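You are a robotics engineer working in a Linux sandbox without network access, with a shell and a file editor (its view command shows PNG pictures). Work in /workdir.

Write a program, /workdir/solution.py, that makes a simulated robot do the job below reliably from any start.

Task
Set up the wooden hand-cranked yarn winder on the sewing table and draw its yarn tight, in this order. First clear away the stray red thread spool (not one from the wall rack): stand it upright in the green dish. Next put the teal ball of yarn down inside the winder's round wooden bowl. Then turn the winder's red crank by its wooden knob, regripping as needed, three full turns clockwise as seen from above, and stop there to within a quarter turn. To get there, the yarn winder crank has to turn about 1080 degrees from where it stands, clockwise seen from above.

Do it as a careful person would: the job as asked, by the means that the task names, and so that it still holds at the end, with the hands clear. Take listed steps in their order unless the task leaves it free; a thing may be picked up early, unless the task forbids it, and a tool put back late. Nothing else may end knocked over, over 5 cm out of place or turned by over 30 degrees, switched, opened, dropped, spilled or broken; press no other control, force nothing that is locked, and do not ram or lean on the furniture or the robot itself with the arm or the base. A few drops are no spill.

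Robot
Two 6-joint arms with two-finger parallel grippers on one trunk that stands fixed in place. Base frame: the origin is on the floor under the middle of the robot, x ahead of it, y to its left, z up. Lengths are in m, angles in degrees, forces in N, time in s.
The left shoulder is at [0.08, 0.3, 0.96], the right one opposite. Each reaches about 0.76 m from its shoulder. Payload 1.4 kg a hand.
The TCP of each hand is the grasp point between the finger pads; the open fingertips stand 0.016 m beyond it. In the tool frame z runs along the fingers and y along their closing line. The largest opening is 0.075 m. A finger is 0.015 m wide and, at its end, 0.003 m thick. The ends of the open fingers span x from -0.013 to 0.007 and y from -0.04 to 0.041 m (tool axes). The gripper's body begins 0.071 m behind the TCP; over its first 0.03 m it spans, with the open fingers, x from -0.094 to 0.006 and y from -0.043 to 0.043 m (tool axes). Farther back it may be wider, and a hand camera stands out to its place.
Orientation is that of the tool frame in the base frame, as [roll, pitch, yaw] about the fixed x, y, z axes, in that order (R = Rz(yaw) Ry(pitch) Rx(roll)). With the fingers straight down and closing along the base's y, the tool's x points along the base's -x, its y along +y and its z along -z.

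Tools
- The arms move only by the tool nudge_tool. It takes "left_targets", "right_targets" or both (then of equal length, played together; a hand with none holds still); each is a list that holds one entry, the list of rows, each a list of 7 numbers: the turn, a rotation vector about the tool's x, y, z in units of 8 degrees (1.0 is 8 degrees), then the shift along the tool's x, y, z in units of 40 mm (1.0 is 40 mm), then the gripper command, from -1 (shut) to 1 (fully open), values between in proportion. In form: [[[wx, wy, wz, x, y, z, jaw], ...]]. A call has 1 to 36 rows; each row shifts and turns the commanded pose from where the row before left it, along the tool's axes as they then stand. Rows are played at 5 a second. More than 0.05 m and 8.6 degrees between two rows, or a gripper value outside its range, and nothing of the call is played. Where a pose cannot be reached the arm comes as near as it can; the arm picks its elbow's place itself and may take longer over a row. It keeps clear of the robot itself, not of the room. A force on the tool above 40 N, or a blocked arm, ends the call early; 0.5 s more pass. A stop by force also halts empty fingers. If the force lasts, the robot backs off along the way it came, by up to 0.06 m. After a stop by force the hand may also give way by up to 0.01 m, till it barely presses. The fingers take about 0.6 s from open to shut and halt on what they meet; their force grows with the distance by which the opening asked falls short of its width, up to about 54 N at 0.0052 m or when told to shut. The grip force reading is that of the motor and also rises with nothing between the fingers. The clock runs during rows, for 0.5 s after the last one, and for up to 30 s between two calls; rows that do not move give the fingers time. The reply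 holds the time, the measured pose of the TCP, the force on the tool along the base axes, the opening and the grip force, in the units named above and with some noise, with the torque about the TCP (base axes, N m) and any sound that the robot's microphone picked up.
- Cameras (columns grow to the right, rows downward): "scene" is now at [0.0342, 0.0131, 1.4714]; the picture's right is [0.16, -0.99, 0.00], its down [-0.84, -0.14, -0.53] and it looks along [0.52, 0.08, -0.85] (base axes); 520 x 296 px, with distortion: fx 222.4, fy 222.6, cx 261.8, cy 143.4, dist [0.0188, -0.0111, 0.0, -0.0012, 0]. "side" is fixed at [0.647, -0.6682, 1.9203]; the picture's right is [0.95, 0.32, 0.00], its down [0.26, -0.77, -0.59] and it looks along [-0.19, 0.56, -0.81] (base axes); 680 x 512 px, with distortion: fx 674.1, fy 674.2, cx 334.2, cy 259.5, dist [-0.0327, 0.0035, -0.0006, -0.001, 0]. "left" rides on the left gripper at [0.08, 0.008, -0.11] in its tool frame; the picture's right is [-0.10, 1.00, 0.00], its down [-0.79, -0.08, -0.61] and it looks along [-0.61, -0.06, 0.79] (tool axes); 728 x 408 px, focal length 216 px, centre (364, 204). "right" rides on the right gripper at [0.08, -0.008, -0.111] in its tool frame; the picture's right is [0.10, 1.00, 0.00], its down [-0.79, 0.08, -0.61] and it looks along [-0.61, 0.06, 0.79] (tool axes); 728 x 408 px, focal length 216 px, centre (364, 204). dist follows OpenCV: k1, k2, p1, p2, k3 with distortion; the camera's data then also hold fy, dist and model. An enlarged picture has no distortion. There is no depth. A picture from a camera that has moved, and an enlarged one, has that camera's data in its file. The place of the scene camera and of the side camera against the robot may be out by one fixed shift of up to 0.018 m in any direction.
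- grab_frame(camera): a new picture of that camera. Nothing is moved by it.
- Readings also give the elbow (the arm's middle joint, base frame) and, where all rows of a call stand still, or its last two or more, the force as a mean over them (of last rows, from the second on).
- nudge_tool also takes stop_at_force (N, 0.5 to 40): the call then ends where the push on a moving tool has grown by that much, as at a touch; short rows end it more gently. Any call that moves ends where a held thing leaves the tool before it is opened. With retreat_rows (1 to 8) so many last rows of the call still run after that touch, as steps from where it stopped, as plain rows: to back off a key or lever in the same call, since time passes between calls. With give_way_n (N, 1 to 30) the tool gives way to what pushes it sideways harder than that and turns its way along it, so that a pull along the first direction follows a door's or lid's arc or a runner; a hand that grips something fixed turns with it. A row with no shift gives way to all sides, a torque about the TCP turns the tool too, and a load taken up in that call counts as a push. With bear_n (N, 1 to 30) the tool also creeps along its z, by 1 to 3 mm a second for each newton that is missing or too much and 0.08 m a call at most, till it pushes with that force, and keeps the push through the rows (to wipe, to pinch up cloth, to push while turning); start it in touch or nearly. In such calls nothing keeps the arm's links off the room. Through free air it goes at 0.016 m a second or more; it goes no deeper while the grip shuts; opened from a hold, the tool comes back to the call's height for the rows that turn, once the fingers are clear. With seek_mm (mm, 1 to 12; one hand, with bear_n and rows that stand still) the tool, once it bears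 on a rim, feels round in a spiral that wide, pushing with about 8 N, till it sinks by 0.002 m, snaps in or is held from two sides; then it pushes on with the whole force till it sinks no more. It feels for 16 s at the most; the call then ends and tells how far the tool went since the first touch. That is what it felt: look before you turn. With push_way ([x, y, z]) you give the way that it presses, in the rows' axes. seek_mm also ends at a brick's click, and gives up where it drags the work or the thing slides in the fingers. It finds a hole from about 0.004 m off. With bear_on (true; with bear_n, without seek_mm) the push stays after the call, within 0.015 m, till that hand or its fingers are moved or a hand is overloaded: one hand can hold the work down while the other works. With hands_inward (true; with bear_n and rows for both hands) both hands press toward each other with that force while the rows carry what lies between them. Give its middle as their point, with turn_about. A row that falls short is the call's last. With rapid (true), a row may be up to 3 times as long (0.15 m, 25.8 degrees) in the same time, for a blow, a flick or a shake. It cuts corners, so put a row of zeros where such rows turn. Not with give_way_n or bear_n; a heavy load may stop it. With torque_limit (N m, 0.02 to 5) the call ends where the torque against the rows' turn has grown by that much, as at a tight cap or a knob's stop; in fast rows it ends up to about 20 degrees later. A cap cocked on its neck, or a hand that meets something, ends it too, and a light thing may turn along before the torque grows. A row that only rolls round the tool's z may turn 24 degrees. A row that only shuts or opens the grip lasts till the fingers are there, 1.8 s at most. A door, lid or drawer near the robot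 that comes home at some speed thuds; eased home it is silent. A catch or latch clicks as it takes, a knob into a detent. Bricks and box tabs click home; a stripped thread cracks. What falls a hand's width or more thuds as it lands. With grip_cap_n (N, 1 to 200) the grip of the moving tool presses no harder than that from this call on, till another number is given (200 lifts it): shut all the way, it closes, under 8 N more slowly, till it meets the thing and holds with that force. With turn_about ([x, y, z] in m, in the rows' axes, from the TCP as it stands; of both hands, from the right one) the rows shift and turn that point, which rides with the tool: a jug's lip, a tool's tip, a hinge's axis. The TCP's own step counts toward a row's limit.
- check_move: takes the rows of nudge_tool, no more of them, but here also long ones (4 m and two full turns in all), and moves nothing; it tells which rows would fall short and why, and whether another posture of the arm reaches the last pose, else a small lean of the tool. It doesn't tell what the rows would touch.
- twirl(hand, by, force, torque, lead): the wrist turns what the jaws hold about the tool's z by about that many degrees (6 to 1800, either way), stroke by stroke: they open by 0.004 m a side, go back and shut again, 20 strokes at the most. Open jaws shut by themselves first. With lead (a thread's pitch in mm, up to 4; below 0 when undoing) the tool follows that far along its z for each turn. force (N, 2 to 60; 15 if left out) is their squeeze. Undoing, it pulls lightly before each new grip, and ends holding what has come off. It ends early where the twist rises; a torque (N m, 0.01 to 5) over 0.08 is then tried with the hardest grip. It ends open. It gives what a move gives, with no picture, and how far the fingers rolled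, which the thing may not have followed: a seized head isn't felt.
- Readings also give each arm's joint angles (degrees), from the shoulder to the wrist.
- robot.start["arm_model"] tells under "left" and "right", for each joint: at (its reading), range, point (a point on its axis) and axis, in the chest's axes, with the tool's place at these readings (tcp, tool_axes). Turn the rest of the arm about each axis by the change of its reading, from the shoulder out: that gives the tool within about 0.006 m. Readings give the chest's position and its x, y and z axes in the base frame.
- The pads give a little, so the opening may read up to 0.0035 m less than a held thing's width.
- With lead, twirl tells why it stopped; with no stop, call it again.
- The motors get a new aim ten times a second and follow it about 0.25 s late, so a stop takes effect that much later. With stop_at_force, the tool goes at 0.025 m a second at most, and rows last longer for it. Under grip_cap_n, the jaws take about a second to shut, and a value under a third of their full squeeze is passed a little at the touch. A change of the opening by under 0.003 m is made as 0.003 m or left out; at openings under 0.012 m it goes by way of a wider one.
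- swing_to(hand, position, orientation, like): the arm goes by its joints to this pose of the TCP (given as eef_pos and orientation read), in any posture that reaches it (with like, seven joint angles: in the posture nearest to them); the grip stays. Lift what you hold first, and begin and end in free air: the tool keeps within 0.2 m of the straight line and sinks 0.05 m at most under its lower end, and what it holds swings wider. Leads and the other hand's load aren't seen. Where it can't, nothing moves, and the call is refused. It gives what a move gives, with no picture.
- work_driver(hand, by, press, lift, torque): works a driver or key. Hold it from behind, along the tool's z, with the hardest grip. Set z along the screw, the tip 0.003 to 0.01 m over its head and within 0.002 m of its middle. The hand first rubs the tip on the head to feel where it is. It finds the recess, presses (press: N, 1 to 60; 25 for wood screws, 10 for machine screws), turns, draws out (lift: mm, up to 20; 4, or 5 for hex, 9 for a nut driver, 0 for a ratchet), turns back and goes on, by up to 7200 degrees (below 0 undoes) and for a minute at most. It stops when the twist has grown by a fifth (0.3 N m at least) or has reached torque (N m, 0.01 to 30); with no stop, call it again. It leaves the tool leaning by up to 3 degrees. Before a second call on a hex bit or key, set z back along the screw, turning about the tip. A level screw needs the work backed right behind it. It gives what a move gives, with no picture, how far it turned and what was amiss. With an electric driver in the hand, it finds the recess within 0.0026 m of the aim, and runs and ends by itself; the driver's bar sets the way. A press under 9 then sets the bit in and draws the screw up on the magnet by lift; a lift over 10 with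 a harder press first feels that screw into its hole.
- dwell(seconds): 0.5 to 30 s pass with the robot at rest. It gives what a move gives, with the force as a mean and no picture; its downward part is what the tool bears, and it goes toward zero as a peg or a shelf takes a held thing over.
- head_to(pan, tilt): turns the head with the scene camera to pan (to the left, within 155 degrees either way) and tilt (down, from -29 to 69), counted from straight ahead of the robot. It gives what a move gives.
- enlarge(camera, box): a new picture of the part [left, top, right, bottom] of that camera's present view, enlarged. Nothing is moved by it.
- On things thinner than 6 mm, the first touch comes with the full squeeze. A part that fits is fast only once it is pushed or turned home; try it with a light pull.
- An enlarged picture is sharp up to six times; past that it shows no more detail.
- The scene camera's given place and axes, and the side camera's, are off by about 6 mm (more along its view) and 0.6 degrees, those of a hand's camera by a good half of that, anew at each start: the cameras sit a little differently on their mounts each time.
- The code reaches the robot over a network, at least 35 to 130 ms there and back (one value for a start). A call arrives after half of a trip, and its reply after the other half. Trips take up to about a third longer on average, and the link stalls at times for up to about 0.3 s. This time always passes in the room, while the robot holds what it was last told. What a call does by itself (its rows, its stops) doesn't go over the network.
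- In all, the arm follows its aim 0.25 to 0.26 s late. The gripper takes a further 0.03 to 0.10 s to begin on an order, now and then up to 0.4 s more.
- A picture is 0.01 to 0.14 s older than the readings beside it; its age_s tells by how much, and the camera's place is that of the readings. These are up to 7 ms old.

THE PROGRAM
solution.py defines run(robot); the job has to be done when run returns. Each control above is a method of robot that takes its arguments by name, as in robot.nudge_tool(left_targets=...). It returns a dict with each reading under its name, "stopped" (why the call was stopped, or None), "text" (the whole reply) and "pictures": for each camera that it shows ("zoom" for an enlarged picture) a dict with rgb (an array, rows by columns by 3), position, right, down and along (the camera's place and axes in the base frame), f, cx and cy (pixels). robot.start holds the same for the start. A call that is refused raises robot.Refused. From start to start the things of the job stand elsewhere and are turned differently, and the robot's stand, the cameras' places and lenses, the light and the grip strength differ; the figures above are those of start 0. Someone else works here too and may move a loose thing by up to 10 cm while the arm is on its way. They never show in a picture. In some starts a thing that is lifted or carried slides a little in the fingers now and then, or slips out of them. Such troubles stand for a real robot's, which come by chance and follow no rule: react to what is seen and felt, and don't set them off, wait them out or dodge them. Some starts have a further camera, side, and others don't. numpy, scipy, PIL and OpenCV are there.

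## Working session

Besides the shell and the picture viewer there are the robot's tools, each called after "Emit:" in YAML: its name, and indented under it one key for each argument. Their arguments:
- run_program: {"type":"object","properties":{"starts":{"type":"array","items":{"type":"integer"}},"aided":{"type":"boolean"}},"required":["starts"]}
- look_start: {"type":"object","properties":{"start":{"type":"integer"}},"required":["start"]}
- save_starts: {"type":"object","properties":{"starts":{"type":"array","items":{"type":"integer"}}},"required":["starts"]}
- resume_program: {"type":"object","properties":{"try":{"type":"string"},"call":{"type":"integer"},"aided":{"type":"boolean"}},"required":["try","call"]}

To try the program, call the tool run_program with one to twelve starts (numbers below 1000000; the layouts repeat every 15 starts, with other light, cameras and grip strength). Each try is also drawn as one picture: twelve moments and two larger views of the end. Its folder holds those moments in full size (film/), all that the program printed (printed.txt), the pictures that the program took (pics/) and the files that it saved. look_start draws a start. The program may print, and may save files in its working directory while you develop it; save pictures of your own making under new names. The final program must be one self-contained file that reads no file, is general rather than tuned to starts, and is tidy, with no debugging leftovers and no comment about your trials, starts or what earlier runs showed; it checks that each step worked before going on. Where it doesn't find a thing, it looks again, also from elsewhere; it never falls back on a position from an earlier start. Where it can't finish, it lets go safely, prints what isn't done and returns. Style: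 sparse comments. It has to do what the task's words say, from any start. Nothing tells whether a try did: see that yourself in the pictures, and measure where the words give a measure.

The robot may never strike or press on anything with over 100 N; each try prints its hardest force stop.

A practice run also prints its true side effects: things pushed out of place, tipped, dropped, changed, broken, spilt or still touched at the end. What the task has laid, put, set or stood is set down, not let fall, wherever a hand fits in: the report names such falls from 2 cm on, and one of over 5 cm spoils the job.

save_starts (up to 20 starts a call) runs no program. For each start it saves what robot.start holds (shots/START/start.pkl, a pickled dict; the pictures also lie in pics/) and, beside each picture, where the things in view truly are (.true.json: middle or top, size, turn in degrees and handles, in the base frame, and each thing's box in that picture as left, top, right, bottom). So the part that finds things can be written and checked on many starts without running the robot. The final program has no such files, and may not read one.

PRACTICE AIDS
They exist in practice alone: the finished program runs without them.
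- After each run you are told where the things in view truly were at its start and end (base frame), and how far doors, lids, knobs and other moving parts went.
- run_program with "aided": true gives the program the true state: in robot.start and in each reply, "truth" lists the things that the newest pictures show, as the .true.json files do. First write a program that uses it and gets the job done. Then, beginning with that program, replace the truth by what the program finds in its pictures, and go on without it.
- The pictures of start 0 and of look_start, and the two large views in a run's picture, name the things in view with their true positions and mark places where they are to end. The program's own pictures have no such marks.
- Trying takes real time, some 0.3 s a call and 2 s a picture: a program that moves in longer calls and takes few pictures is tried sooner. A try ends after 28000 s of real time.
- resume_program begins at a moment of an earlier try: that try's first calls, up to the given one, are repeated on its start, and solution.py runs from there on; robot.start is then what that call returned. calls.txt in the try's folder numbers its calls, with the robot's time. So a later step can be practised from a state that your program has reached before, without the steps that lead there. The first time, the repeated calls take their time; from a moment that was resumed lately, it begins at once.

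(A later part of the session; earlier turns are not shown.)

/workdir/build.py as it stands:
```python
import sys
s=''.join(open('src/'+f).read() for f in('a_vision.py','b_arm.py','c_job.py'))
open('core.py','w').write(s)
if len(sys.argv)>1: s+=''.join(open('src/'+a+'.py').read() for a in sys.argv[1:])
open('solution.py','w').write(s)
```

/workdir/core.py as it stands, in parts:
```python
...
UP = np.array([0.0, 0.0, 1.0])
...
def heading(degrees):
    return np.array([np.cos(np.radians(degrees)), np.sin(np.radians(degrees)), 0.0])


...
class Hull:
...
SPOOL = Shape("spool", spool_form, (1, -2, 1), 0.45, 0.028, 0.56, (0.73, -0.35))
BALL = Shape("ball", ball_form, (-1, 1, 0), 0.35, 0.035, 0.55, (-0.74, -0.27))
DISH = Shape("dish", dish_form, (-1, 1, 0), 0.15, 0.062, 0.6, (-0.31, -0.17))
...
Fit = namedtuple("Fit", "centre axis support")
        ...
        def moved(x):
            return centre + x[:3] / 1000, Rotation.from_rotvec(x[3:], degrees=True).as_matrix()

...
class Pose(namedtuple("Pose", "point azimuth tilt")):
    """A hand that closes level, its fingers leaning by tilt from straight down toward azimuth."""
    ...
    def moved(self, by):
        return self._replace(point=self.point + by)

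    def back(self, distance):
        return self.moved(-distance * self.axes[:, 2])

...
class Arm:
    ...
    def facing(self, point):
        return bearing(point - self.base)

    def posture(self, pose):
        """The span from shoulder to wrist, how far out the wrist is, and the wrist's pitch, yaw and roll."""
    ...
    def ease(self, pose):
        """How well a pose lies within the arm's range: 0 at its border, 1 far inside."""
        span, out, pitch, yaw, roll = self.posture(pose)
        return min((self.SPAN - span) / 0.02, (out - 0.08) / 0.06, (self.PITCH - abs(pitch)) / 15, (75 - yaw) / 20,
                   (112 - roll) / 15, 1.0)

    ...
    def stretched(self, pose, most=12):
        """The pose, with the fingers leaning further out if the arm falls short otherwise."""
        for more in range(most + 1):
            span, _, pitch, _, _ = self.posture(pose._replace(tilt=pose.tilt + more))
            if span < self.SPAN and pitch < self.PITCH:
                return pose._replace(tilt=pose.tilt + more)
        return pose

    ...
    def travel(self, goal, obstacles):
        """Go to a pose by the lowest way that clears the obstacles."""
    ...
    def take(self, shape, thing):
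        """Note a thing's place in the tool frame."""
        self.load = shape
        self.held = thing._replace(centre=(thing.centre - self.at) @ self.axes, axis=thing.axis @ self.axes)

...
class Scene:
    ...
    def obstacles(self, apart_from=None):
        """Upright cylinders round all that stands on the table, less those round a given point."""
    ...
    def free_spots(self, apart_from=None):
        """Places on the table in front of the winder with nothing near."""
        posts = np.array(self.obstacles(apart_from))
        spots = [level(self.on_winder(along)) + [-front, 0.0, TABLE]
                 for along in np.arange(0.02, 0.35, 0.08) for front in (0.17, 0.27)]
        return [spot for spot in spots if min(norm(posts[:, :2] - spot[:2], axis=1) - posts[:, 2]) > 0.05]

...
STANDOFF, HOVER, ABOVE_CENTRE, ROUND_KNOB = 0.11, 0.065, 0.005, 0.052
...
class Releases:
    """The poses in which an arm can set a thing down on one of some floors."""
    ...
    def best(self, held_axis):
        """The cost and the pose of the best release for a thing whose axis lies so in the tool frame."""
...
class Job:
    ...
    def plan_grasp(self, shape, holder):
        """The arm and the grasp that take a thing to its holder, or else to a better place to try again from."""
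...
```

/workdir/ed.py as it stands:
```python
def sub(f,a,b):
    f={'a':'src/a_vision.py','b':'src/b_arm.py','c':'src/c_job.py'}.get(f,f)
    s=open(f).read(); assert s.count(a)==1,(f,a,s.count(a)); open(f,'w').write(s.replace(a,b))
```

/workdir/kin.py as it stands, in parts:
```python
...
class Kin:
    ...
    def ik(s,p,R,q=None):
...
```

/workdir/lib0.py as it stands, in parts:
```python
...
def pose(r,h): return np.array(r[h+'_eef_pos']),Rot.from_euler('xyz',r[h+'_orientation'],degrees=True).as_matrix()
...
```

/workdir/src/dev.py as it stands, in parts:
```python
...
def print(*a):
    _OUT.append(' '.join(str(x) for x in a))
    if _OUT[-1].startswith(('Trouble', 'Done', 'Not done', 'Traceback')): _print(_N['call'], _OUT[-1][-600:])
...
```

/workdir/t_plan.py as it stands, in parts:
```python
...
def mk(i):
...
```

View /workdir/a.png

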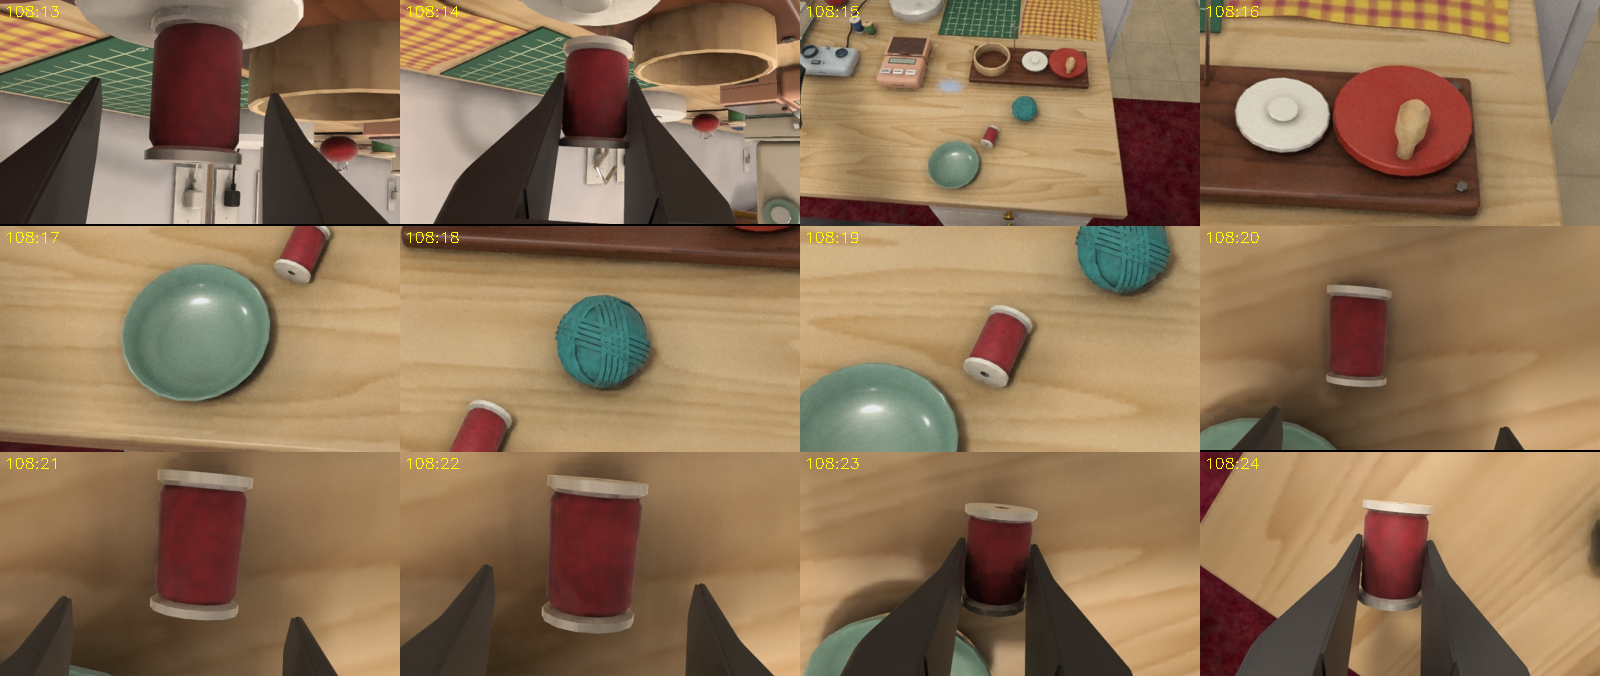

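```bash
cd /workdir && cat > t_108.py <<'E'
from t_plan import *
j=mk(3);S=j.scene;T=S.things
T[DISH]=Fit(np.array([.312,.161,.784]),UP,1);T[BALL]=Fit(np.array([.473,.006,.809]),UP,1)
print(T)
T[SPOOL]=Fit(np.array([.394,.087,.7955]),heading(-15),1)
arm,g=j.plan_grasp(SPOOL,DISH);print(arm.side,g,arm.facing(g.point))
K=kin.Kin(j.robot.start['arm_model'][arm.side],j.robot.start['chest position'])
print(np.degrees(K.rng))
path=[];arm.play=lambda p:path.extend(p)
th=T.pop(SPOOL);h=th.axis@g.axes
cost,r=Releases(S,arm,SPOOL,[T[DISH].centre]).best(h);print(cost,r)
if cost==np.inf: cost,r=Releases(S,arm,SPOOL,S.free_spots(),True).best(h);print(cost,r)
arm.aim=g.moved(.045*UP);arm.at=arm.aim.point;arm.axes=g.axes;arm.take(SPOOL,th._replace(centre=th.centre+.045*UP))
arm.travel(r.moved(HOVER*UP-.02*heading(arm.facing(r.point))),S.obstacles());path+=[r]
q=None
for p in path:
    q,e=K.ik(p.point,p.axes,q);print(p.point,round(p.azimuth-arm.facing(p.point)),round(p.tilt),np.round(arm.posture(p),3),round(arm.ease(p),2),np.degrees(q).round(),round(e*1000,1))
E
python3 t_108.py
```

```text
{Shape(name='crank', form=<function disc_form at 0x7f1d3d948c20>, weights=(1, -2, 1), contrast=0.25, radius=0.055, sure=0.6, hue=(0.71, -0.13)): Fit(centre=array([ 0.63 , -0.105,  0.82 ]), axis=array([0., 0., 1.]), support=1), Shape(name='bowl', form=<function bowl_form at 0x7f1d3d948cc0>, weights=(-1, 1.3, 0), contrast=0.25, radius=0.06, sure=0.45, hue=None): Fit(centre=array([0.63 , 0.105, 0.798]), axis=array([0., 0., 1.]), support=1), Shape(name='dish', form=<function dish_form at 0x7f1d3d948b80>, weights=(-1, 1, 0), contrast=0.15, radius=0.062, sure=0.6, hue=(-0.31, -0.17)): Fit(centre=array([0.312, 0.161, 0.784]), axis=array([0., 0., 1.]), support=1), Shape(name='ball', form=<function ball_form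 at 0x7f1d3d948ae0>, weights=(-1, 1, 0), contrast=0.35, radius=0.035, sure=0.55, hue=(-0.74, -0.27)): Fit(centre=array([0.473, 0.006, 0.809]), axis=array([0., 0., 1.]), support=1), Shape(name='spool', form=<function spool_form at 0x7f1d3d948a40>, weights=(1, -2, 1), contrast=0.45, radius=0.028, sure=0.56, hue=(0.73, -0.35)): Fit(centre=array([ 0.63 , -0.01 ,  0.839]), axis=array([0., 0., 1.]), support=1)}
left Pose(point=array([0.387, 0.089, 0.803]), azimuth=np.float64(-15.0), tilt=50) -32.866588698011725
[[-148.  173.]
 [ -88.  118.]
 [   2.  175.]
 [ -88.   88.]
 [   2.  178.]
 [-118.  118.]]
2.876158983062175 Pose(point=array([0.312, 0.161, 0.812]), azimuth=np.float64(-103.88057087944712), tilt=-25)
[0.387 0.089 0.867] 18 50 [  0.242   0.222 -12.166  17.965  15.788] 1.0 [ 39.   7. 138. -12. 108.  16.] 0.0
[0.387 0.089 0.885] 18 50 [ 0.25   0.222 -7.235 17.965 15.788] 1.0 [ 39.   4. 136.  -7. 108.  16.] 0.0
[0.387 0.089 0.885] 18 50 [ 0.25   0.222 -7.235 17.965 15.788] 1.0 [ 39.   4. 136.  -7. 108.  16.] 0.0
[0.383 0.092 0.885] 15 47 [ 0.254  0.223 -3.803 13.874 13.164] 1.0 [ 37.   3. 135.  -4. 104.  13.] 0.0
[0.38  0.095 0.885] 11 45 [ 0.259  0.226 -0.209 10.094 10.384] 1.0 [ 36.   3. 134.  -0. 100.  10.] 0.0
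[0.377 0.098 0.885] 8 42 [0.265 0.229 3.522 6.659 7.459] 1.0 [ 35.   3. 132.   4.  97.   7.] 0.0
[0.374 0.101 0.885] 5 39 [0.272 0.234 7.367 3.596 4.406] 1.0 [ 33.   3. 130.   7.  94.   4.] 0.0
[0.371 0.105 0.885] 1 37 [ 0.279  0.239 11.299  0.926  1.246] 1.0 [ 32.   4. 128.  11.  91.   1.] 0.0
[0.368 0.108 0.885] -2 34 [ 0.287  0.246 15.287  1.342  1.996] 1.0 [ 32.   4. 126.  15.  89.  -2.] 0.0
[0.365 0.111 0.885] -5 31 [ 0.295  0.252 19.297  3.204  5.293] 1.0 [ 31.   5. 124.  19.  87.  -5.] 0.0
[0.361 0.114 0.885] -9 29 [ 0.303  0.259 23.292  4.663  8.614] 1.0 [ 31.   6. 122.  23.  85.  -9.] 0.0
[0.358 0.117 0.885] -12 26 [ 0.311  0.266 27.235  5.729 11.929] 1.0 [ 30.   8. 120.  27.  84. -12.] 0.0
[0.355 0.12  0.885] -15 23 [ 0.318  0.273 31.087  6.418 15.206] 1.0 [ 30.   9. 118.  31.  84. -15.] 0.0
[0.352 0.123 0.885] -19 21 [ 0.326  0.281 34.813  6.749 18.417] 1.0 [ 30.  10. 116.  35.  83. -18.] 0.0
[0.348 0.126 0.885] -22 18 [ 0.333  0.288 38.379  6.745 21.538] 1.0 [ 31.  11. 114.  38.  83. -22.] 0.0
[0.345 0.129 0.885] -25 15 [ 0.339  0.294 41.756  6.43  24.546] 1.0 [ 31.  13. 112.  42.  84. -25.] 0.0
[0.342 0.132 0.885] -29 12 [ 0.345  0.3   44.92   5.83  27.425] 1.0 [ 31.  14. 110.  45.  84. -27.] 0.0
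[0.338 0.134 0.885] -32 10 [ 0.35   0.306 47.85   4.971 30.163] 1.0 [ 32.  15. 108.  48.  85. -30.] 0.0
[0.335 0.137 0.885] -35 7 [ 0.354  0.311 50.531  3.879 32.752] 1.0 [ 33.  16. 107.  51.  86. -33.] 0.0
[0.332 0.14  0.885] -39 4 [ 0.357  0.315 52.954  2.576 35.186] 1.0 [ 34.  17. 106.  53.  87. -35.] 0.0
[0.329 0.143 0.885] -42 2 [ 0.36   0.319 55.111  1.086 37.466] 1.0 [ 35.  18. 105.  55.  89. -37.] 0.0
[0.325 0.146 0.885] -45 -1 [ 0.361  0.322 57.001  0.569 39.592] 1.0 [ 36.  19. 105.  57.  91. -40.] 0.0
[0.322 0.149 0.885] -48 -4 [ 0.362  0.324 58.624  2.371 41.567] 1.0 [ 37.  19. 105.  59.  92. -42.] 0.0
[0.318 0.152 0.885] -52 -6 [ 0.362  0.326 59.984  4.303 43.396] 1.0 [ 38.  20. 105.  60.  94. -43.] 0.0
[0.315 0.154 0.885] -55 -9 [ 0.361  0.326 61.087  6.348 45.084] 1.0 [ 39.  20. 105.  61.  96. -45.] 0.0
[0.312 0.157 0.885] -58 -12 [ 0.36   0.326 61.941  8.493 46.638] 1.0 [ 41.  21. 105.  62.  98. -47.] 0.0
[0.308 0.16  0.885] -62 -14 [ 0.357  0.325 62.555 10.726 48.063] 1.0 [ 42.  21. 106.  63. 101. -48.] 0.0
[0.305 0.163 0.885] -65 -17 [ 0.354  0.323 62.941 13.034 49.364] 1.0 [ 44.  21. 107.  63. 103. -49.] 0.0
[0.301 0.165 0.885] -68 -20 [ 0.35   0.321 63.109 15.409 50.549] 1.0 [ 45.  21. 108.  63. 105. -51.] 0.0
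[0.298 0.168 0.885] -72 -22 [ 0.345  0.318 63.072 17.841 51.621] 1.0 [ 47.  21. 110.  63. 108. -52.] 0.0
[0.294 0.171 0.885] -75 -25 [ 0.339  0.314 62.842 20.323 52.584] 1.0 [ 49.  20. 112.  63. 110. -53.] 0.0
[0.294 0.171 0.877] -75 -25 [ 0.336  0.314 61.124 20.323 52.584] 1.0 [ 49.  21. 113.  61. 110. -53.] 0.0
[0.312 0.161 0.812] -75 -25 [ 0.337  0.332 49.311 20.616 53.781] 1.0 [ 47.  33. 112.  49. 111. -54.] 0.1
```

```bash
cd /workdir && sed -i 's/^arm,g=j.plan_grasp/j.arms=j.arms[1:];arm,g=j.plan_grasp/; s/^print(T)//; s/heading(-15)/heading(-17)/' t_108.py && python3 t_108.py
```

```text
right Pose(point=array([0.391, 0.088, 0.803]), azimuth=np.float64(163.0), tilt=-20) 49.55589136661268
[[-148.  173.]
 [ -88.  118.]
 [   2.  175.]
 [ -88.   88.]
 [   2.  178.]
 [-118.  118.]]
2.0717087057612518 Pose(point=array([0.312, 0.161, 0.812]), azimuth=np.float64(61.33731876607412), tilt=55)
[0.391 0.088 0.867] 113 -20 [  0.469   0.453  61.428  19.497 103.401] 0.57 [  60.   51.   63.   62.  110. -103.] 0.0
[0.391 0.088 0.885] 113 -20 [  0.474   0.453  64.977  19.497 103.401] 0.57 [  60.   50.   60.   65.  110. -103.] 0.0
[0.391 0.088 0.885] 113 -20 [  0.474   0.453  64.977  19.497 103.401] 0.57 [  60.   50.   60.   65.  110. -103.] 0.0
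[0.388 0.09  0.885] 110 -18 [ 0.485  0.463 69.843 17.257 99.867] 0.81 [  60.   53.   54.   70.  107. -100.] 0.0
[0.385 0.092 0.885] 106 -15 [ 0.494  0.471 74.468 14.908 96.504] 0.7 [ 60.  56.  48.  75. 105. -96.] 0.0
[0.382 0.094 0.885] 102 -12 [ 0.501  0.478 78.926 12.48  93.282] 0.4 [ 60.  59.  41.  79. 102. -93.] 0.1
[0.38  0.096 0.885] 98 -10 [ 0.508  0.484 83.368 10.    90.175] 0.11 [ 59.  62.  34.  84. 100. -90.] 0.0
[0.377 0.099 0.885] 95 -8 [ 0.513  0.489 88.269  7.491 87.153] -0.22 [ 59.  66.  26.  88.  97. -87.] 2.8
[0.374 0.101 0.885] 91 -5 [ 0.518  0.492 94.76   4.974 84.189] -0.65 [ 58.  70.  16.  88.  95. -84.] 29.0
[0.371 0.103 0.885] 87 -2 [ 0.521  0.495 94.804  2.471 81.257] -0.65 [ 58.  71.  15.  88.  93. -81.] 31.9
[0.368 0.105 0.885] 83 0 [ 0.522  0.496 94.6    0.    78.333] -0.64 [ 58.  68.  20.  88.  90. -78.] 42.2
[0.365 0.107 0.885] 79 20 [ 0.511  0.481 83.581 20.253 80.717] 0.02 [ 51.  62.  31.  84.  70. -81.] 0.1
[0.362 0.109 0.885] 76 17 [ 0.511  0.481 82.902 16.505 75.737] 0.02 [ 53.  62.  31.  83.  73. -76.] 0.1
[0.36  0.11  0.885] 72 15 [ 0.511  0.481 82.052 14.729 71.427] 0.02 [ 54.  62.  31.  82.  75. -71.] 0.0
[0.357 0.112 0.885] 68 15 [ 0.51   0.481 80.693 13.896 67.419] 0.06 [ 54.  62.  32.  81.  76. -67.] 0.0
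[0.354 0.114 0.885] 64 14 [ 0.509  0.48  79.651 13.025 63.445] 0.08 [ 55.  61.  32.  80.  77. -63.] 0.0
[0.351 0.116 0.885] 61 15 [ 0.507  0.478 77.253 13.025 59.691] 0.19 [ 55.  60.  35.  77.  77. -60.] 0.0
[0.348 0.118 0.885] 57 18 [ 0.5    0.471 71.804 14.688 56.236] 0.53 [ 55.  56.  42.  72.  75. -56.] 0.0
[0.345 0.12  0.885] 53 20 [ 0.493  0.463 66.369 16.138 52.653] 0.92 [ 54.  53.  49.  67.  74. -53.] 0.0
[0.342 0.122 0.885] 49 22 [ 0.484  0.454 60.843 17.345 48.94 ] 1.0 [ 54.  50.  55.  61.  73. -49.] 0.0
[0.339 0.124 0.885] 45 25 [ 0.474  0.444 55.19  18.28  45.104] 1.0 [ 54.  47.  61.  55.  72. -45.] 0.0
[0.336 0.125 0.885] 42 28 [ 0.463  0.434 49.407 18.912 41.158] 1.0 [ 54.  44.  66.  50.  71. -41.] 0.0
[0.333 0.127 0.885] 38 30 [ 0.451  0.423 43.507 19.212 37.125] 1.0 [ 54.  41.  72.  44.  71. -37.] 0.0
[0.33  0.129 0.885] 34 32 [ 0.439  0.411 37.52  19.151 33.033] 1.0 [ 54.  38.  77.  38.  71. -33.] 0.0
[0.327 0.131 0.885] 30 35 [ 0.427  0.399 31.482 18.706 28.919] 1.0 [ 54.  36.  82.  32.  71. -29.] 0.0
[0.324 0.132 0.885] 26 38 [ 0.414  0.387 25.439 17.855 24.822] 1.0 [ 55.  34.  87.  26.  72. -25.] 0.0
[0.321 0.134 0.885] 23 40 [ 0.4    0.375 19.438 16.583 20.786] 1.0 [ 55.  31.  92.  20.  73. -21.] 0.0
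[0.318 0.136 0.885] 19 42 [ 0.387  0.364 13.527 14.879 16.855] 1.0 [ 56.  30.  97.  14.  75. -17.] 0.0
[0.315 0.137 0.885] 15 45 [ 0.375  0.352  7.75  12.741 13.069] 1.0 [ 57.  28. 101.   8.  77. -13.] 0.0
[0.312 0.139 0.885] 11 48 [ 0.362  0.342  2.146 10.172  9.463] 1.0 [ 58.  26. 105.   2.  80.  -9.] 0.0
[0.309 0.14  0.885] 8 50 [ 0.35   0.331 -3.253  7.181  6.069] 1.0 [ 59.  25. 108.  -3.  83.  -6.] 0.0
[0.306 0.142 0.885] 4 52 [ 0.339  0.322 -8.424  3.783  2.908] 1.0 [ 60.  24. 112.  -8.  86.  -3.] 0.0
[0.302 0.143 0.885] 0 55 [  0.329   0.314 -13.35    0.      0.   ] 1.0 [ 61.  24. 115. -13.  90.  -0.] 0.0
[0.302 0.143 0.877] 0 55 [  0.327   0.314 -15.039   0.      0.   ] 1.0 [ 61.  25. 115. -15.  90.  -0.] 0.0
[0.312 0.161 0.812] 0 55 [  0.335   0.334 -25.503   0.      0.   ] 1.0 [ 61.  38. 113. -26.  90.  -0.] 0.1
```

```bash
cd /workdir && cp -r src src_v17 && (python3 t_cover.py 5 40 > cov_before.txt &) ; sleep 3; python3 - <<'E'
from ed import sub
sub('b','''    def stretched(self, pose, most=12):
        """The pose, with the fingers leaning further out if the arm falls short otherwise."""
        for more in range(most + 1):
            span, _, pitch, _, _ = self.posture(pose._replace(tilt=pose.tilt + more))
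            if span < self.SPAN and pitch < self.PITCH:
                return pose._replace(tilt=pose.tilt + more)
        return pose
''','''    def stretched(self, pose, most=12, draw_in=0.0):
        """The pose, leaning further out if the arm falls short otherwise; a hand turned sideways may draw in."""
        ahead, sideways, _ = heading(pose.azimuth - self.facing(pose.point))
        inward = -draw_in * sideways ** 2 * heading(self.facing(pose.point))
        for more in range(most + 1):
            eased = Pose(pose.point + more * inward, pose.azimuth, pose.tilt + more * ahead)
            span, _, pitch, _, _ = self.posture(eased)
            if span < self.SPAN and pitch < self.PITCH:
                return eased
        return pose
''')
sub('b','self.stretched(p, 40) for p','self.stretched(p, 40, 0.002) for p')
E
python3 build.py; python3 t_108.py | sed -n 8,30p; python3 t_cover.py 5 40 > cov_after.txt; sleep 10; grep -c '\[[0-9]' cov_before.txt cov_after.txt; grep  '\[[0-9][0-9, ]*\]\]' cov_before.txt | cut -c1-260; echo; grep '\[[0-9][0-9, ]*\]\]' cov_after.txt | cut -c1-260; tail -n1 cov_before.txt cov_after.txt
```

```text
2.0717087057612518 Pose(point=array([0.312, 0.161, 0.812]), azimuth=np.float64(61.33731876607412), tilt=55)
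[0.391 0.088 0.867] 113 -20 [  0.469   0.453  61.428  19.497 103.401] 0.57 [  60.   51.   63.   62.  110. -103.] 0.0
[0.391 0.088 0.885] 113 -20 [  0.474   0.453  64.977  19.497 103.401] 0.57 [  60.   50.   60.   65.  110. -103.] 0.0
[0.391 0.088 0.885] 113 -20 [  0.474   0.453  64.977  19.497 103.401] 0.57 [  60.   50.   60.   65.  110. -103.] 0.0
[0.388 0.09  0.885] 110 -18 [ 0.485  0.463 69.843 17.257 99.867] 0.81 [  60.   53.   54.   70.  107. -100.] 0.0
[0.385 0.092 0.885] 106 -15 [ 0.494  0.471 74.468 14.908 96.504] 0.7 [ 60.  56.  48.  75. 105. -96.] 0.0
[0.382 0.094 0.885] 102 -12 [ 0.501  0.478 78.926 12.48  93.282] 0.4 [ 60.  59.  41.  79. 102. -93.] 0.1
[0.38  0.096 0.885] 98 -10 [ 0.508  0.484 83.368 10.    90.175] 0.11 [ 59.  62.  34.  84. 100. -90.] 0.0
[0.373 0.094 0.885] 95 -8 [ 0.508  0.483 84.009  7.727 86.988] 0.07 [ 59.  62.  34.  84.  98. -87.] 0.0
[0.368 0.093 0.885] 91 -5 [ 0.508  0.482 84.742  5.039 84.037] 0.02 [ 59.  62.  34.  85.  95. -84.] 0.0
[0.363 0.092 0.885] 87 -2 [ 0.507  0.48  84.356  2.106 81.22 ] 0.04 [ 58.  61.  35.  85.  92. -81.] 0.0
[0.359 0.092 0.885] 83 1 [ 0.507  0.479 83.933  0.929 78.487] 0.07 [ 57.  60.  35.  84.  89. -78.] 0.0
[0.357 0.096 0.885] 79 4 [ 0.509  0.481 84.711  3.669 75.683] 0.02 [ 57.  62.  33.  85.  86. -76.] 0.0
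[0.356 0.099 0.885] 76 6 [ 0.51   0.481 84.516  6.2   72.775] 0.03 [ 56.  62.  31.  85.  84. -73.] 0.0
[0.354 0.103 0.885] 72 9 [ 0.51   0.481 83.236  8.506 69.748] 0.06 [ 56.  62.  32.  84.  81. -70.] 0.0
[0.354 0.108 0.885] 68 11 [ 0.511  0.481 82.537 10.219 66.503] 0.02 [ 55.  62.  30.  83.  80. -67.] 0.0
[0.353 0.113 0.885] 64 13 [ 0.51   0.481 81.061 11.576 63.114] 0.03 [ 55.  62.  31.  81.  78. -63.] 0.0
[0.351 0.116 0.885] 61 15 [ 0.507  0.478 77.253 13.025 59.691] 0.19 [ 55.  60.  35.  78.  77. -60.] 0.1
[0.348 0.118 0.885] 57 18 [ 0.5    0.471 71.804 14.688 56.236] 0.53 [ 55.  56.  42.  72.  75. -56.] 0.0
[0.345 0.12  0.885] 53 20 [ 0.493  0.463 66.369 16.138 52.653] 0.92 [ 54.  53.  49.  67.  74. -53.] 0.0
[0.342 0.122 0.885] 49 22 [ 0.484  0.454 60.843 17.345 48.94 ] 1.0 [ 54.  50.  55.  61.  73. -49.] 0.0
[0.339 0.124 0.885] 45 25 [ 0.474  0.444 55.19  18.28  45.104] 1.0 [ 54.  47.  61.  55.  72. -45.] 0.0
[0.336 0.125 0.885] 42 28 [ 0.463  0.434 49.407 18.912 41.158] 1.0 [ 54.  44.  66.  50.  71. -41.] 0.0
cov_before.txt:37
cov_after.txt:37
2 [0.35  0.201 0.795] 0 fl0.780: [r side 120/-35 -> 0/50 DISH c0.6 [24, 25, 25, 24, 22, 18, 12, 5, 13, 23, 31, 38, 44, 50, 56, 61, 65, 69, 73, 76, 79, 81, 83, 82, 81, 78, 75, 77, 51, 60, 47, 97, 155, 42, 38, 156, 84, 199, 81, 182, 507, 513, 519, 512, 505, 481,

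2 [0.35  0.201 0.795] 0 fl0.780: [r side 120/-35 -> 0/50 DISH c0.6 [50, 55, 59, 63, 66, 69, 72, 74, 75, 77, 76, 74, 55, 41, 71, 50, 80, 37, 48, 52, 44, 163, 95, 40, 90, 491, 498, 504, 509, 505, 481, 475, 475, 468, 462, 456, 450, 444, 439, 433, 429, 424, 420, 4
==> cov_before.txt <==
[ 0 31  8  1]

==> cov_after.txt <==
[ 0 31  8  1]
```

```bash
cd /workdir && cat > t_case.py <<'E'
from t_plan import *
import sys
i,x,y,a=int(sys.argv[1]),*map(float,sys.argv[2:5])
j=mk(i);S=j.scene;T=S.things
T[SPOOL]=Fit(np.array([x,y,.7955]),heading(a),1)
arm,g=j.plan_grasp(SPOOL,DISH);print(arm.side,g,arm.facing(g.point))
K=kin.Kin(j.robot.start['arm_model'][arm.side],j.robot.start['chest position'])
path=[];arm.play=lambda p:path.extend(p);arm.aim=arm.parking
arm.travel(g.back(STANDOFF),S.obstacles());path+=[g]
th=T.pop(SPOOL);h=th.axis@g.axes
cost,r=Releases(S,arm,SPOOL,[T[DISH].centre]).best(h);print(cost,r)
if cost==np.inf: cost,r=Releases(S,arm,SPOOL,S.free_spots(),True).best(h);print(cost,r)
arm.aim=g.moved(.045*UP);arm.at=arm.aim.point;arm.axes=g.axes;arm.take(SPOOL,th._replace(centre=th.centre+.045*UP))
arm.travel(r.moved(HOVER*UP-.02*heading(arm.facing(r.point))),S.obstacles());path+=[r]
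q=None
for p in path[::2]:
    q,e=K.ik(p.point,p.axes,q);print(p.point,round(p.azimuth-arm.facing(p.point)),round(p.tilt),np.round(arm.posture(p),3),round(arm.ease(p),2),np.degrees(q).round(),round(e*1000,1))
E
python3 t_case.py 2 .35 .201 0.3
```

```text
right Pose(point=array([0.344, 0.201, 0.803]), azimuth=np.float64(180.3), tilt=-35) 60.428216243544426
0.5807368603700293 Pose(point=array([0.452, 0.233, 0.812]), azimuth=np.float64(53.667018065576286), tilt=50)
[ 0.31 -0.48  0.96] 36 10 [ 0.379  0.289 64.049  5.606 33.829] 1.0 [-34.   8.  99.  64.  84. -34.] 0.0
[ 0.323 -0.472  0.959] 38 9 [ 0.386  0.3   65.351  5.155 35.566] 1.0 [-31.  10.  97.  65.  85. -36.] 0.0
[ 0.349 -0.452  0.958] 42 6 [ 0.4    0.32  68.02   4.067 38.987] 1.0 [-25.  15.  92.  68.  86. -39.] 0.0
[ 0.374 -0.429  0.956] 46 4 [ 0.414  0.339 70.74   2.75  42.341] 0.95 [-19.  19.  87.  71.  87. -42.] 0.0
[ 0.397 -0.403  0.955] 50 2 [ 0.428  0.357 73.47   1.223 45.634] 0.77 [-12.  23.  82.  74.  89. -46.] 0.0
[ 0.417 -0.373  0.953] 54 -1 [ 0.44   0.374 76.172  0.496 48.876] 0.59 [ -6.  27.  77.  76.  90. -49.] 0.0
[ 0.435 -0.341  0.951] 58 -3 [ 0.452  0.39  78.809  2.388 52.075] 0.41 [  0.  31.  72.  79.  92. -52.] 0.0
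[ 0.45  -0.306  0.95 ] 63 -5 [ 0.463  0.405 81.349  4.437 55.247] 0.24 [  6.  35.  66.  81.  94. -55.] 0.0
[ 0.461 -0.269  0.948] 67 -8 [ 0.473  0.418 83.755  6.624 58.407] 0.08 [ 13.  39.  61.  84.  97. -58.] 0.1
[ 0.465 -0.23   0.947] 71 -9 [ 0.478  0.426 84.805  8.364 61.757] 0.01 [ 19.  41.  58.  85.  98. -62.] 0.1
[ 0.462 -0.191  0.945] 75 -11 [ 0.478  0.428 84.525  9.95  65.148] 0.03 [ 25.  42.  58.  85. 100. -65.] 0.0
[ 0.456 -0.151  0.944] 79 -13 [ 0.479  0.432 84.498 12.259 68.309] 0.03 [ 31.  43.  57.  85. 102. -68.] 0.0
[ 0.45  -0.111  0.942] 83 -16 [ 0.483  0.439 84.995 15.249 71.349] 0.0 [ 37.  45.  55.  85. 105. -71.] 0.1
[ 0.439 -0.07   0.94 ] 87 -19 [ 0.486  0.445 84.871 18.439 74.436] 0.01 [ 43.  47.  53.  85. 108. -74.] 0.1
[ 0.426 -0.028  0.939] 91 -22 [ 0.489  0.451 84.505 21.788 77.691] 0.03 [ 50.  49.  51.  85. 112. -78.] 0.1
[0.411 0.017 0.937] 96 -25 [ 0.495  0.46  84.401 24.965 81.368] 0.04 [ 55.  52.  47.  84. 115. -81.] 0.1
[0.394 0.063 0.936] 100 -28 [ 0.502  0.47  84.942 27.485 85.668] 0.0 [ 61.  56.  41.  85. 117. -86.] 0.0
[0.37  0.108 0.934] 104 -30 [ 0.507  0.477 84.34  29.556 90.288] 0.04 [ 66.  59.  36.  84. 120. -90.] 0.0
[0.339 0.149 0.932] 108 -31 [ 0.508  0.481 82.026 31.344 95.154] 0.14 [ 72.  61.  34.  82. 121. -95.] 0.0
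[0.302 0.184 0.931] 112 -34 [  0.505   0.48   76.426  33.401 100.122] 0.31 [  77.   60.   38.   77.  123. -100.] 0.0
[0.281 0.201 0.918] 114 -35 [  0.499   0.479  70.293  34.331 102.744] 0.59 [  80.   59.   43.   70.  124. -103.] 0.0
[0.281 0.201 0.894] 114 -35 [  0.493   0.479  64.981  34.331 102.744] 0.62 [  80.   59.   48.   65.  124. -103.] 0.0
[0.344 0.201 0.867] 120 -35 [  0.496   0.488  58.455  33.203 110.825] 0.08 [  73.   64.   46.   59.  123. -111.] 0.0
[0.344 0.201 0.885] 120 -35 [  0.5     0.488  62.078  33.203 110.825] 0.08 [  73.   63.   43.   62.  123. -111.] 0.0
[0.342 0.189 0.885] 113 -34 [  0.511   0.498  73.443  33.218 102.243] 0.01 [  73.   69.   31.   73.  123. -102.] 0.1
[0.333 0.167 0.885] 107 -32 [ 0.51   0.497 78.334 32.054 93.73 ] 0.04 [ 73.  68.  31.  78. 122. -94.] 0.0
[0.325 0.146 0.885] 100 -27 [ 0.51   0.494 82.741 26.812 86.857] 0.06 [ 72.  67.  32.  83. 117. -87.] 0.0
[0.365 0.206 0.885] 93 -16 [ 0.592  0.574 92.008 16.04  84.452] -4.07 [ 68.  81.   2.  88. 106. -87.] 50.2
[0.37  0.207 0.885] 87 -11 [ 0.606  0.586 92.936 11.191 79.153] -4.74 [ 66.  80.   2.  88. 102. -82.] 59.4
[0.375 0.208 0.885] 80 -7 [ 0.615  0.594 92.967  6.411 73.998] -5.21 [ 64.  80.   2.  88.  97. -76.] 66.5
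[0.381 0.209 0.885] 73 -2 [ 0.62   0.599 92.154  1.813 68.833] -5.47 [ 62.  80.   2.  88.  92. -70.] 71.7
[0.386 0.21  0.885] 67 3 [ 0.621  0.599 90.523  2.487 63.524] -5.52 [ 61.  79.   2.  88.  88. -64.] 75.5
[0.391 0.211 0.885] 60 8 [ 0.619  0.595 88.081  6.368 57.959] -5.38 [ 59.  79.   2.  87.  84. -58.] 76.1
[0.37  0.171 0.885] 53 35 [ 0.509  0.485 64.238 29.197 53.103] 0.08 [ 52.  82.   2.  84.  61. -53.] 49.6
[0.384 0.185 0.885] 47 38 [ 0.509  0.486 57.253 29.144 45.043] 0.11 [ 51.  83.   2.  79.  61. -45.] 64.9
[0.396 0.197 0.885] 40 40 [ 0.509  0.488 51.79  27.019 37.327] 0.11 [ 51.  84.   2.  74.  63. -37.] 73.6
[0.407 0.206 0.885] 33 41 [ 0.51   0.491 49.197 23.366 30.272] 0.03 [ 51.  83.   2.  68.  67. -30.] 44.2
[0.416 0.211 0.885] 27 41 [ 0.511  0.492 46.43  19.205 23.672] 0.01 [ 52.  83.   2.  64.  71. -24.] 41.5
[0.423 0.214 0.885] 20 41 [ 0.509  0.491 42.731 14.796 17.388] 0.09 [ 52.  86.   2.  66.  75. -17.] 89.8
[0.429 0.216 0.885] 13 42 [ 0.509  0.491 41.426  9.971 11.45 ] 0.08 [ 53.  86.   2.  64.  80. -11.] 86.7
[0.435 0.216 0.885] 7 45 [ 0.495  0.479 29.079  5.468  5.44 ] 0.78 [ 53. 118.   2.  88.  84.  -6.] 497.7
[0.44  0.217 0.885] 0 50 [ 0.48   0.466 17.518  0.     0.   ] 1.0 [ 54. 118.   2.  88.  90.  -0.] 509.5
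[0.452 0.233 0.812] 0 50 [ 0.488  0.486 11.257  0.     0.   ] 1.0 [ 54. 118.   2.  88.  90.  -0.] 481.5
```

```bash
cd /workdir && python3 - <<'E'
from ed import sub
sub('b','self.stretched(p, 40, 0.002)','self.stretched(p, 40, 0.004)')
E
python3 build.py; python3 t_case.py 2 .35 .201 0.3 | tail -22; (python3 t_cover.py 6 70 > cov_a.txt &); python3 t_cover.py 7 70 > cov_b.txt; sleep 15; grep -h '\[[0-9][0-9, ]*\]\]\|NOPLAN' cov_a.txt cov_b.txt | cut -c1-260; tail -qn1 cov_a.txt cov_b.txt
```

```text
[0.281 0.201 0.894] 114 -35 [  0.493   0.479  64.981  34.331 102.744] 0.62 [  80.   59.   48.   65.  124. -103.] 0.0
[0.344 0.201 0.867] 120 -35 [  0.496   0.488  58.455  33.203 110.825] 0.08 [  73.   64.   46.   59.  123. -111.] 0.0
[0.344 0.201 0.885] 120 -35 [  0.5     0.488  62.078  33.203 110.825] 0.08 [  73.   63.   43.   62.  123. -111.] 0.0
[0.341 0.188 0.885] 113 -32 [  0.511   0.498  74.059  31.643 102.38 ] 0.01 [  73.   69.   31.   74.  122. -102.] 0.1
[0.332 0.165 0.885] 107 -29 [ 0.51   0.495 78.986 28.903 94.389] 0.04 [ 72.  68.  31.  79. 119. -94.] 0.0
[0.324 0.145 0.885] 100 -24 [ 0.509  0.491 82.078 23.909 87.7  ] 0.12 [ 71.  65.  33.  82. 114. -88.] 0.0
[0.317 0.127 0.885] 93 -17 [ 0.506  0.485 83.253 17.264 82.389] 0.12 [ 69.  62.  37.  83. 107. -82.] 0.0
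[0.316 0.119 0.885] 87 -10 [ 0.507  0.483 84.753  9.63  78.175] 0.02 [ 67.  62.  35.  85. 100. -78.] 0.1
[0.318 0.116 0.885] 80 -2 [ 0.508  0.481 84.821  1.698 74.364] 0.01 [ 64.  61.  34.  85.  92. -74.] 0.1
[0.324 0.119 0.885] 73 6 [ 0.509  0.48  83.505  6.042 70.393] 0.1 [ 61.  61.  33.  84.  84. -70.] 0.0
[0.333 0.128 0.885] 67 14 [ 0.51   0.481 80.599 13.082 65.758] 0.06 [ 58.  62.  32.  81.  77. -66.] 0.0
[0.346 0.14  0.885] 60 22 [ 0.51   0.482 75.856 18.879 60.102] 0.04 [ 55.  62.  31.  76.  71. -60.] 0.0
[0.36  0.156 0.885] 53 28 [ 0.51   0.483 69.458 22.903 53.356] 0.06 [ 53.  63.  32.  70.  67. -53.] 0.0
[0.375 0.172 0.885] 47 33 [ 0.509  0.485 62.437 24.76  45.828] 0.08 [ 52.  63.  32.  63.  65. -46.] 0.0
[0.39  0.187 0.885] 40 36 [ 0.51   0.487 56.538 24.34  38.124] 0.04 [ 52.  64.  31.  57.  66. -38.] 0.0
[0.402 0.199 0.885] 33 39 [ 0.509  0.488 49.948 22.393 30.673] 0.11 [ 52.  64.  33.  50.  68. -31.] 0.0
[0.414 0.208 0.885] 27 40 [ 0.511  0.491 47.375 18.784 23.867] 0.02 [ 52.  66.  31.  47.  71. -24.] 0.1
[0.422 0.213 0.885] 20 41 [ 0.508  0.489 41.887 14.8   17.393] 0.16 [ 52.  64.  35.  42.  75. -17.] 0.0
[0.429 0.216 0.885] 13 42 [ 0.509  0.491 41.358  9.971 11.45 ] 0.08 [ 53.  65.  33.  41.  80. -11.] 0.0
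[0.435 0.216 0.885] 7 45 [ 0.495  0.479 29.079  5.468  5.44 ] 0.78 [53. 59. 47. 29. 85. -5.] 0.0
[0.44  0.217 0.885] 0 50 [ 0.48   0.466 17.518  0.     0.   ] 1.0 [54. 55. 57. 18. 90. -0.] 0.0
[0.452 0.233 0.812] 0 50 [ 0.488  0.486 11.257  0.     0.   ] 1.0 [54. 67. 52. 11. 90. -0.] 0.0
1 [0.766 0.075 0.795] 156 fl0.780: NOPLAN 0s
2 [0.588 0.092 0.814] 138 fl0.798: NOPLAN 0s
[ 1 52 16  1]
[ 1 49 17  3]
```

```bash
cd /workdir && python3 build.py && tail -18 solution.py && awk 'length>120' solution.py | wc -l && python3 -m pyflakes solution.py 2>&1 | head
```

```text
        arm.opening = ROUND_KNOB
        arm.slide(arm.aim.back(0.004), stride=0.001)
        return knob


def run(robot):
    job = Job(robot)
    for attempts_left in range(ATTEMPTS, -1, -1):
        try:
            job.check()
            if not job.left_to_do or not attempts_left:
                break
            job.left_to_do[0][1]()
        except (Trouble, robot.Refused) as trouble:
            print(f"Trouble: {trouble}")
    else:
        job.let_go()
    print("Not done: " + ", ".join(name for name, _ in job.left_to_do) if job.left_to_do else "Done.")
0
python3.13: No module named pyflakes
```

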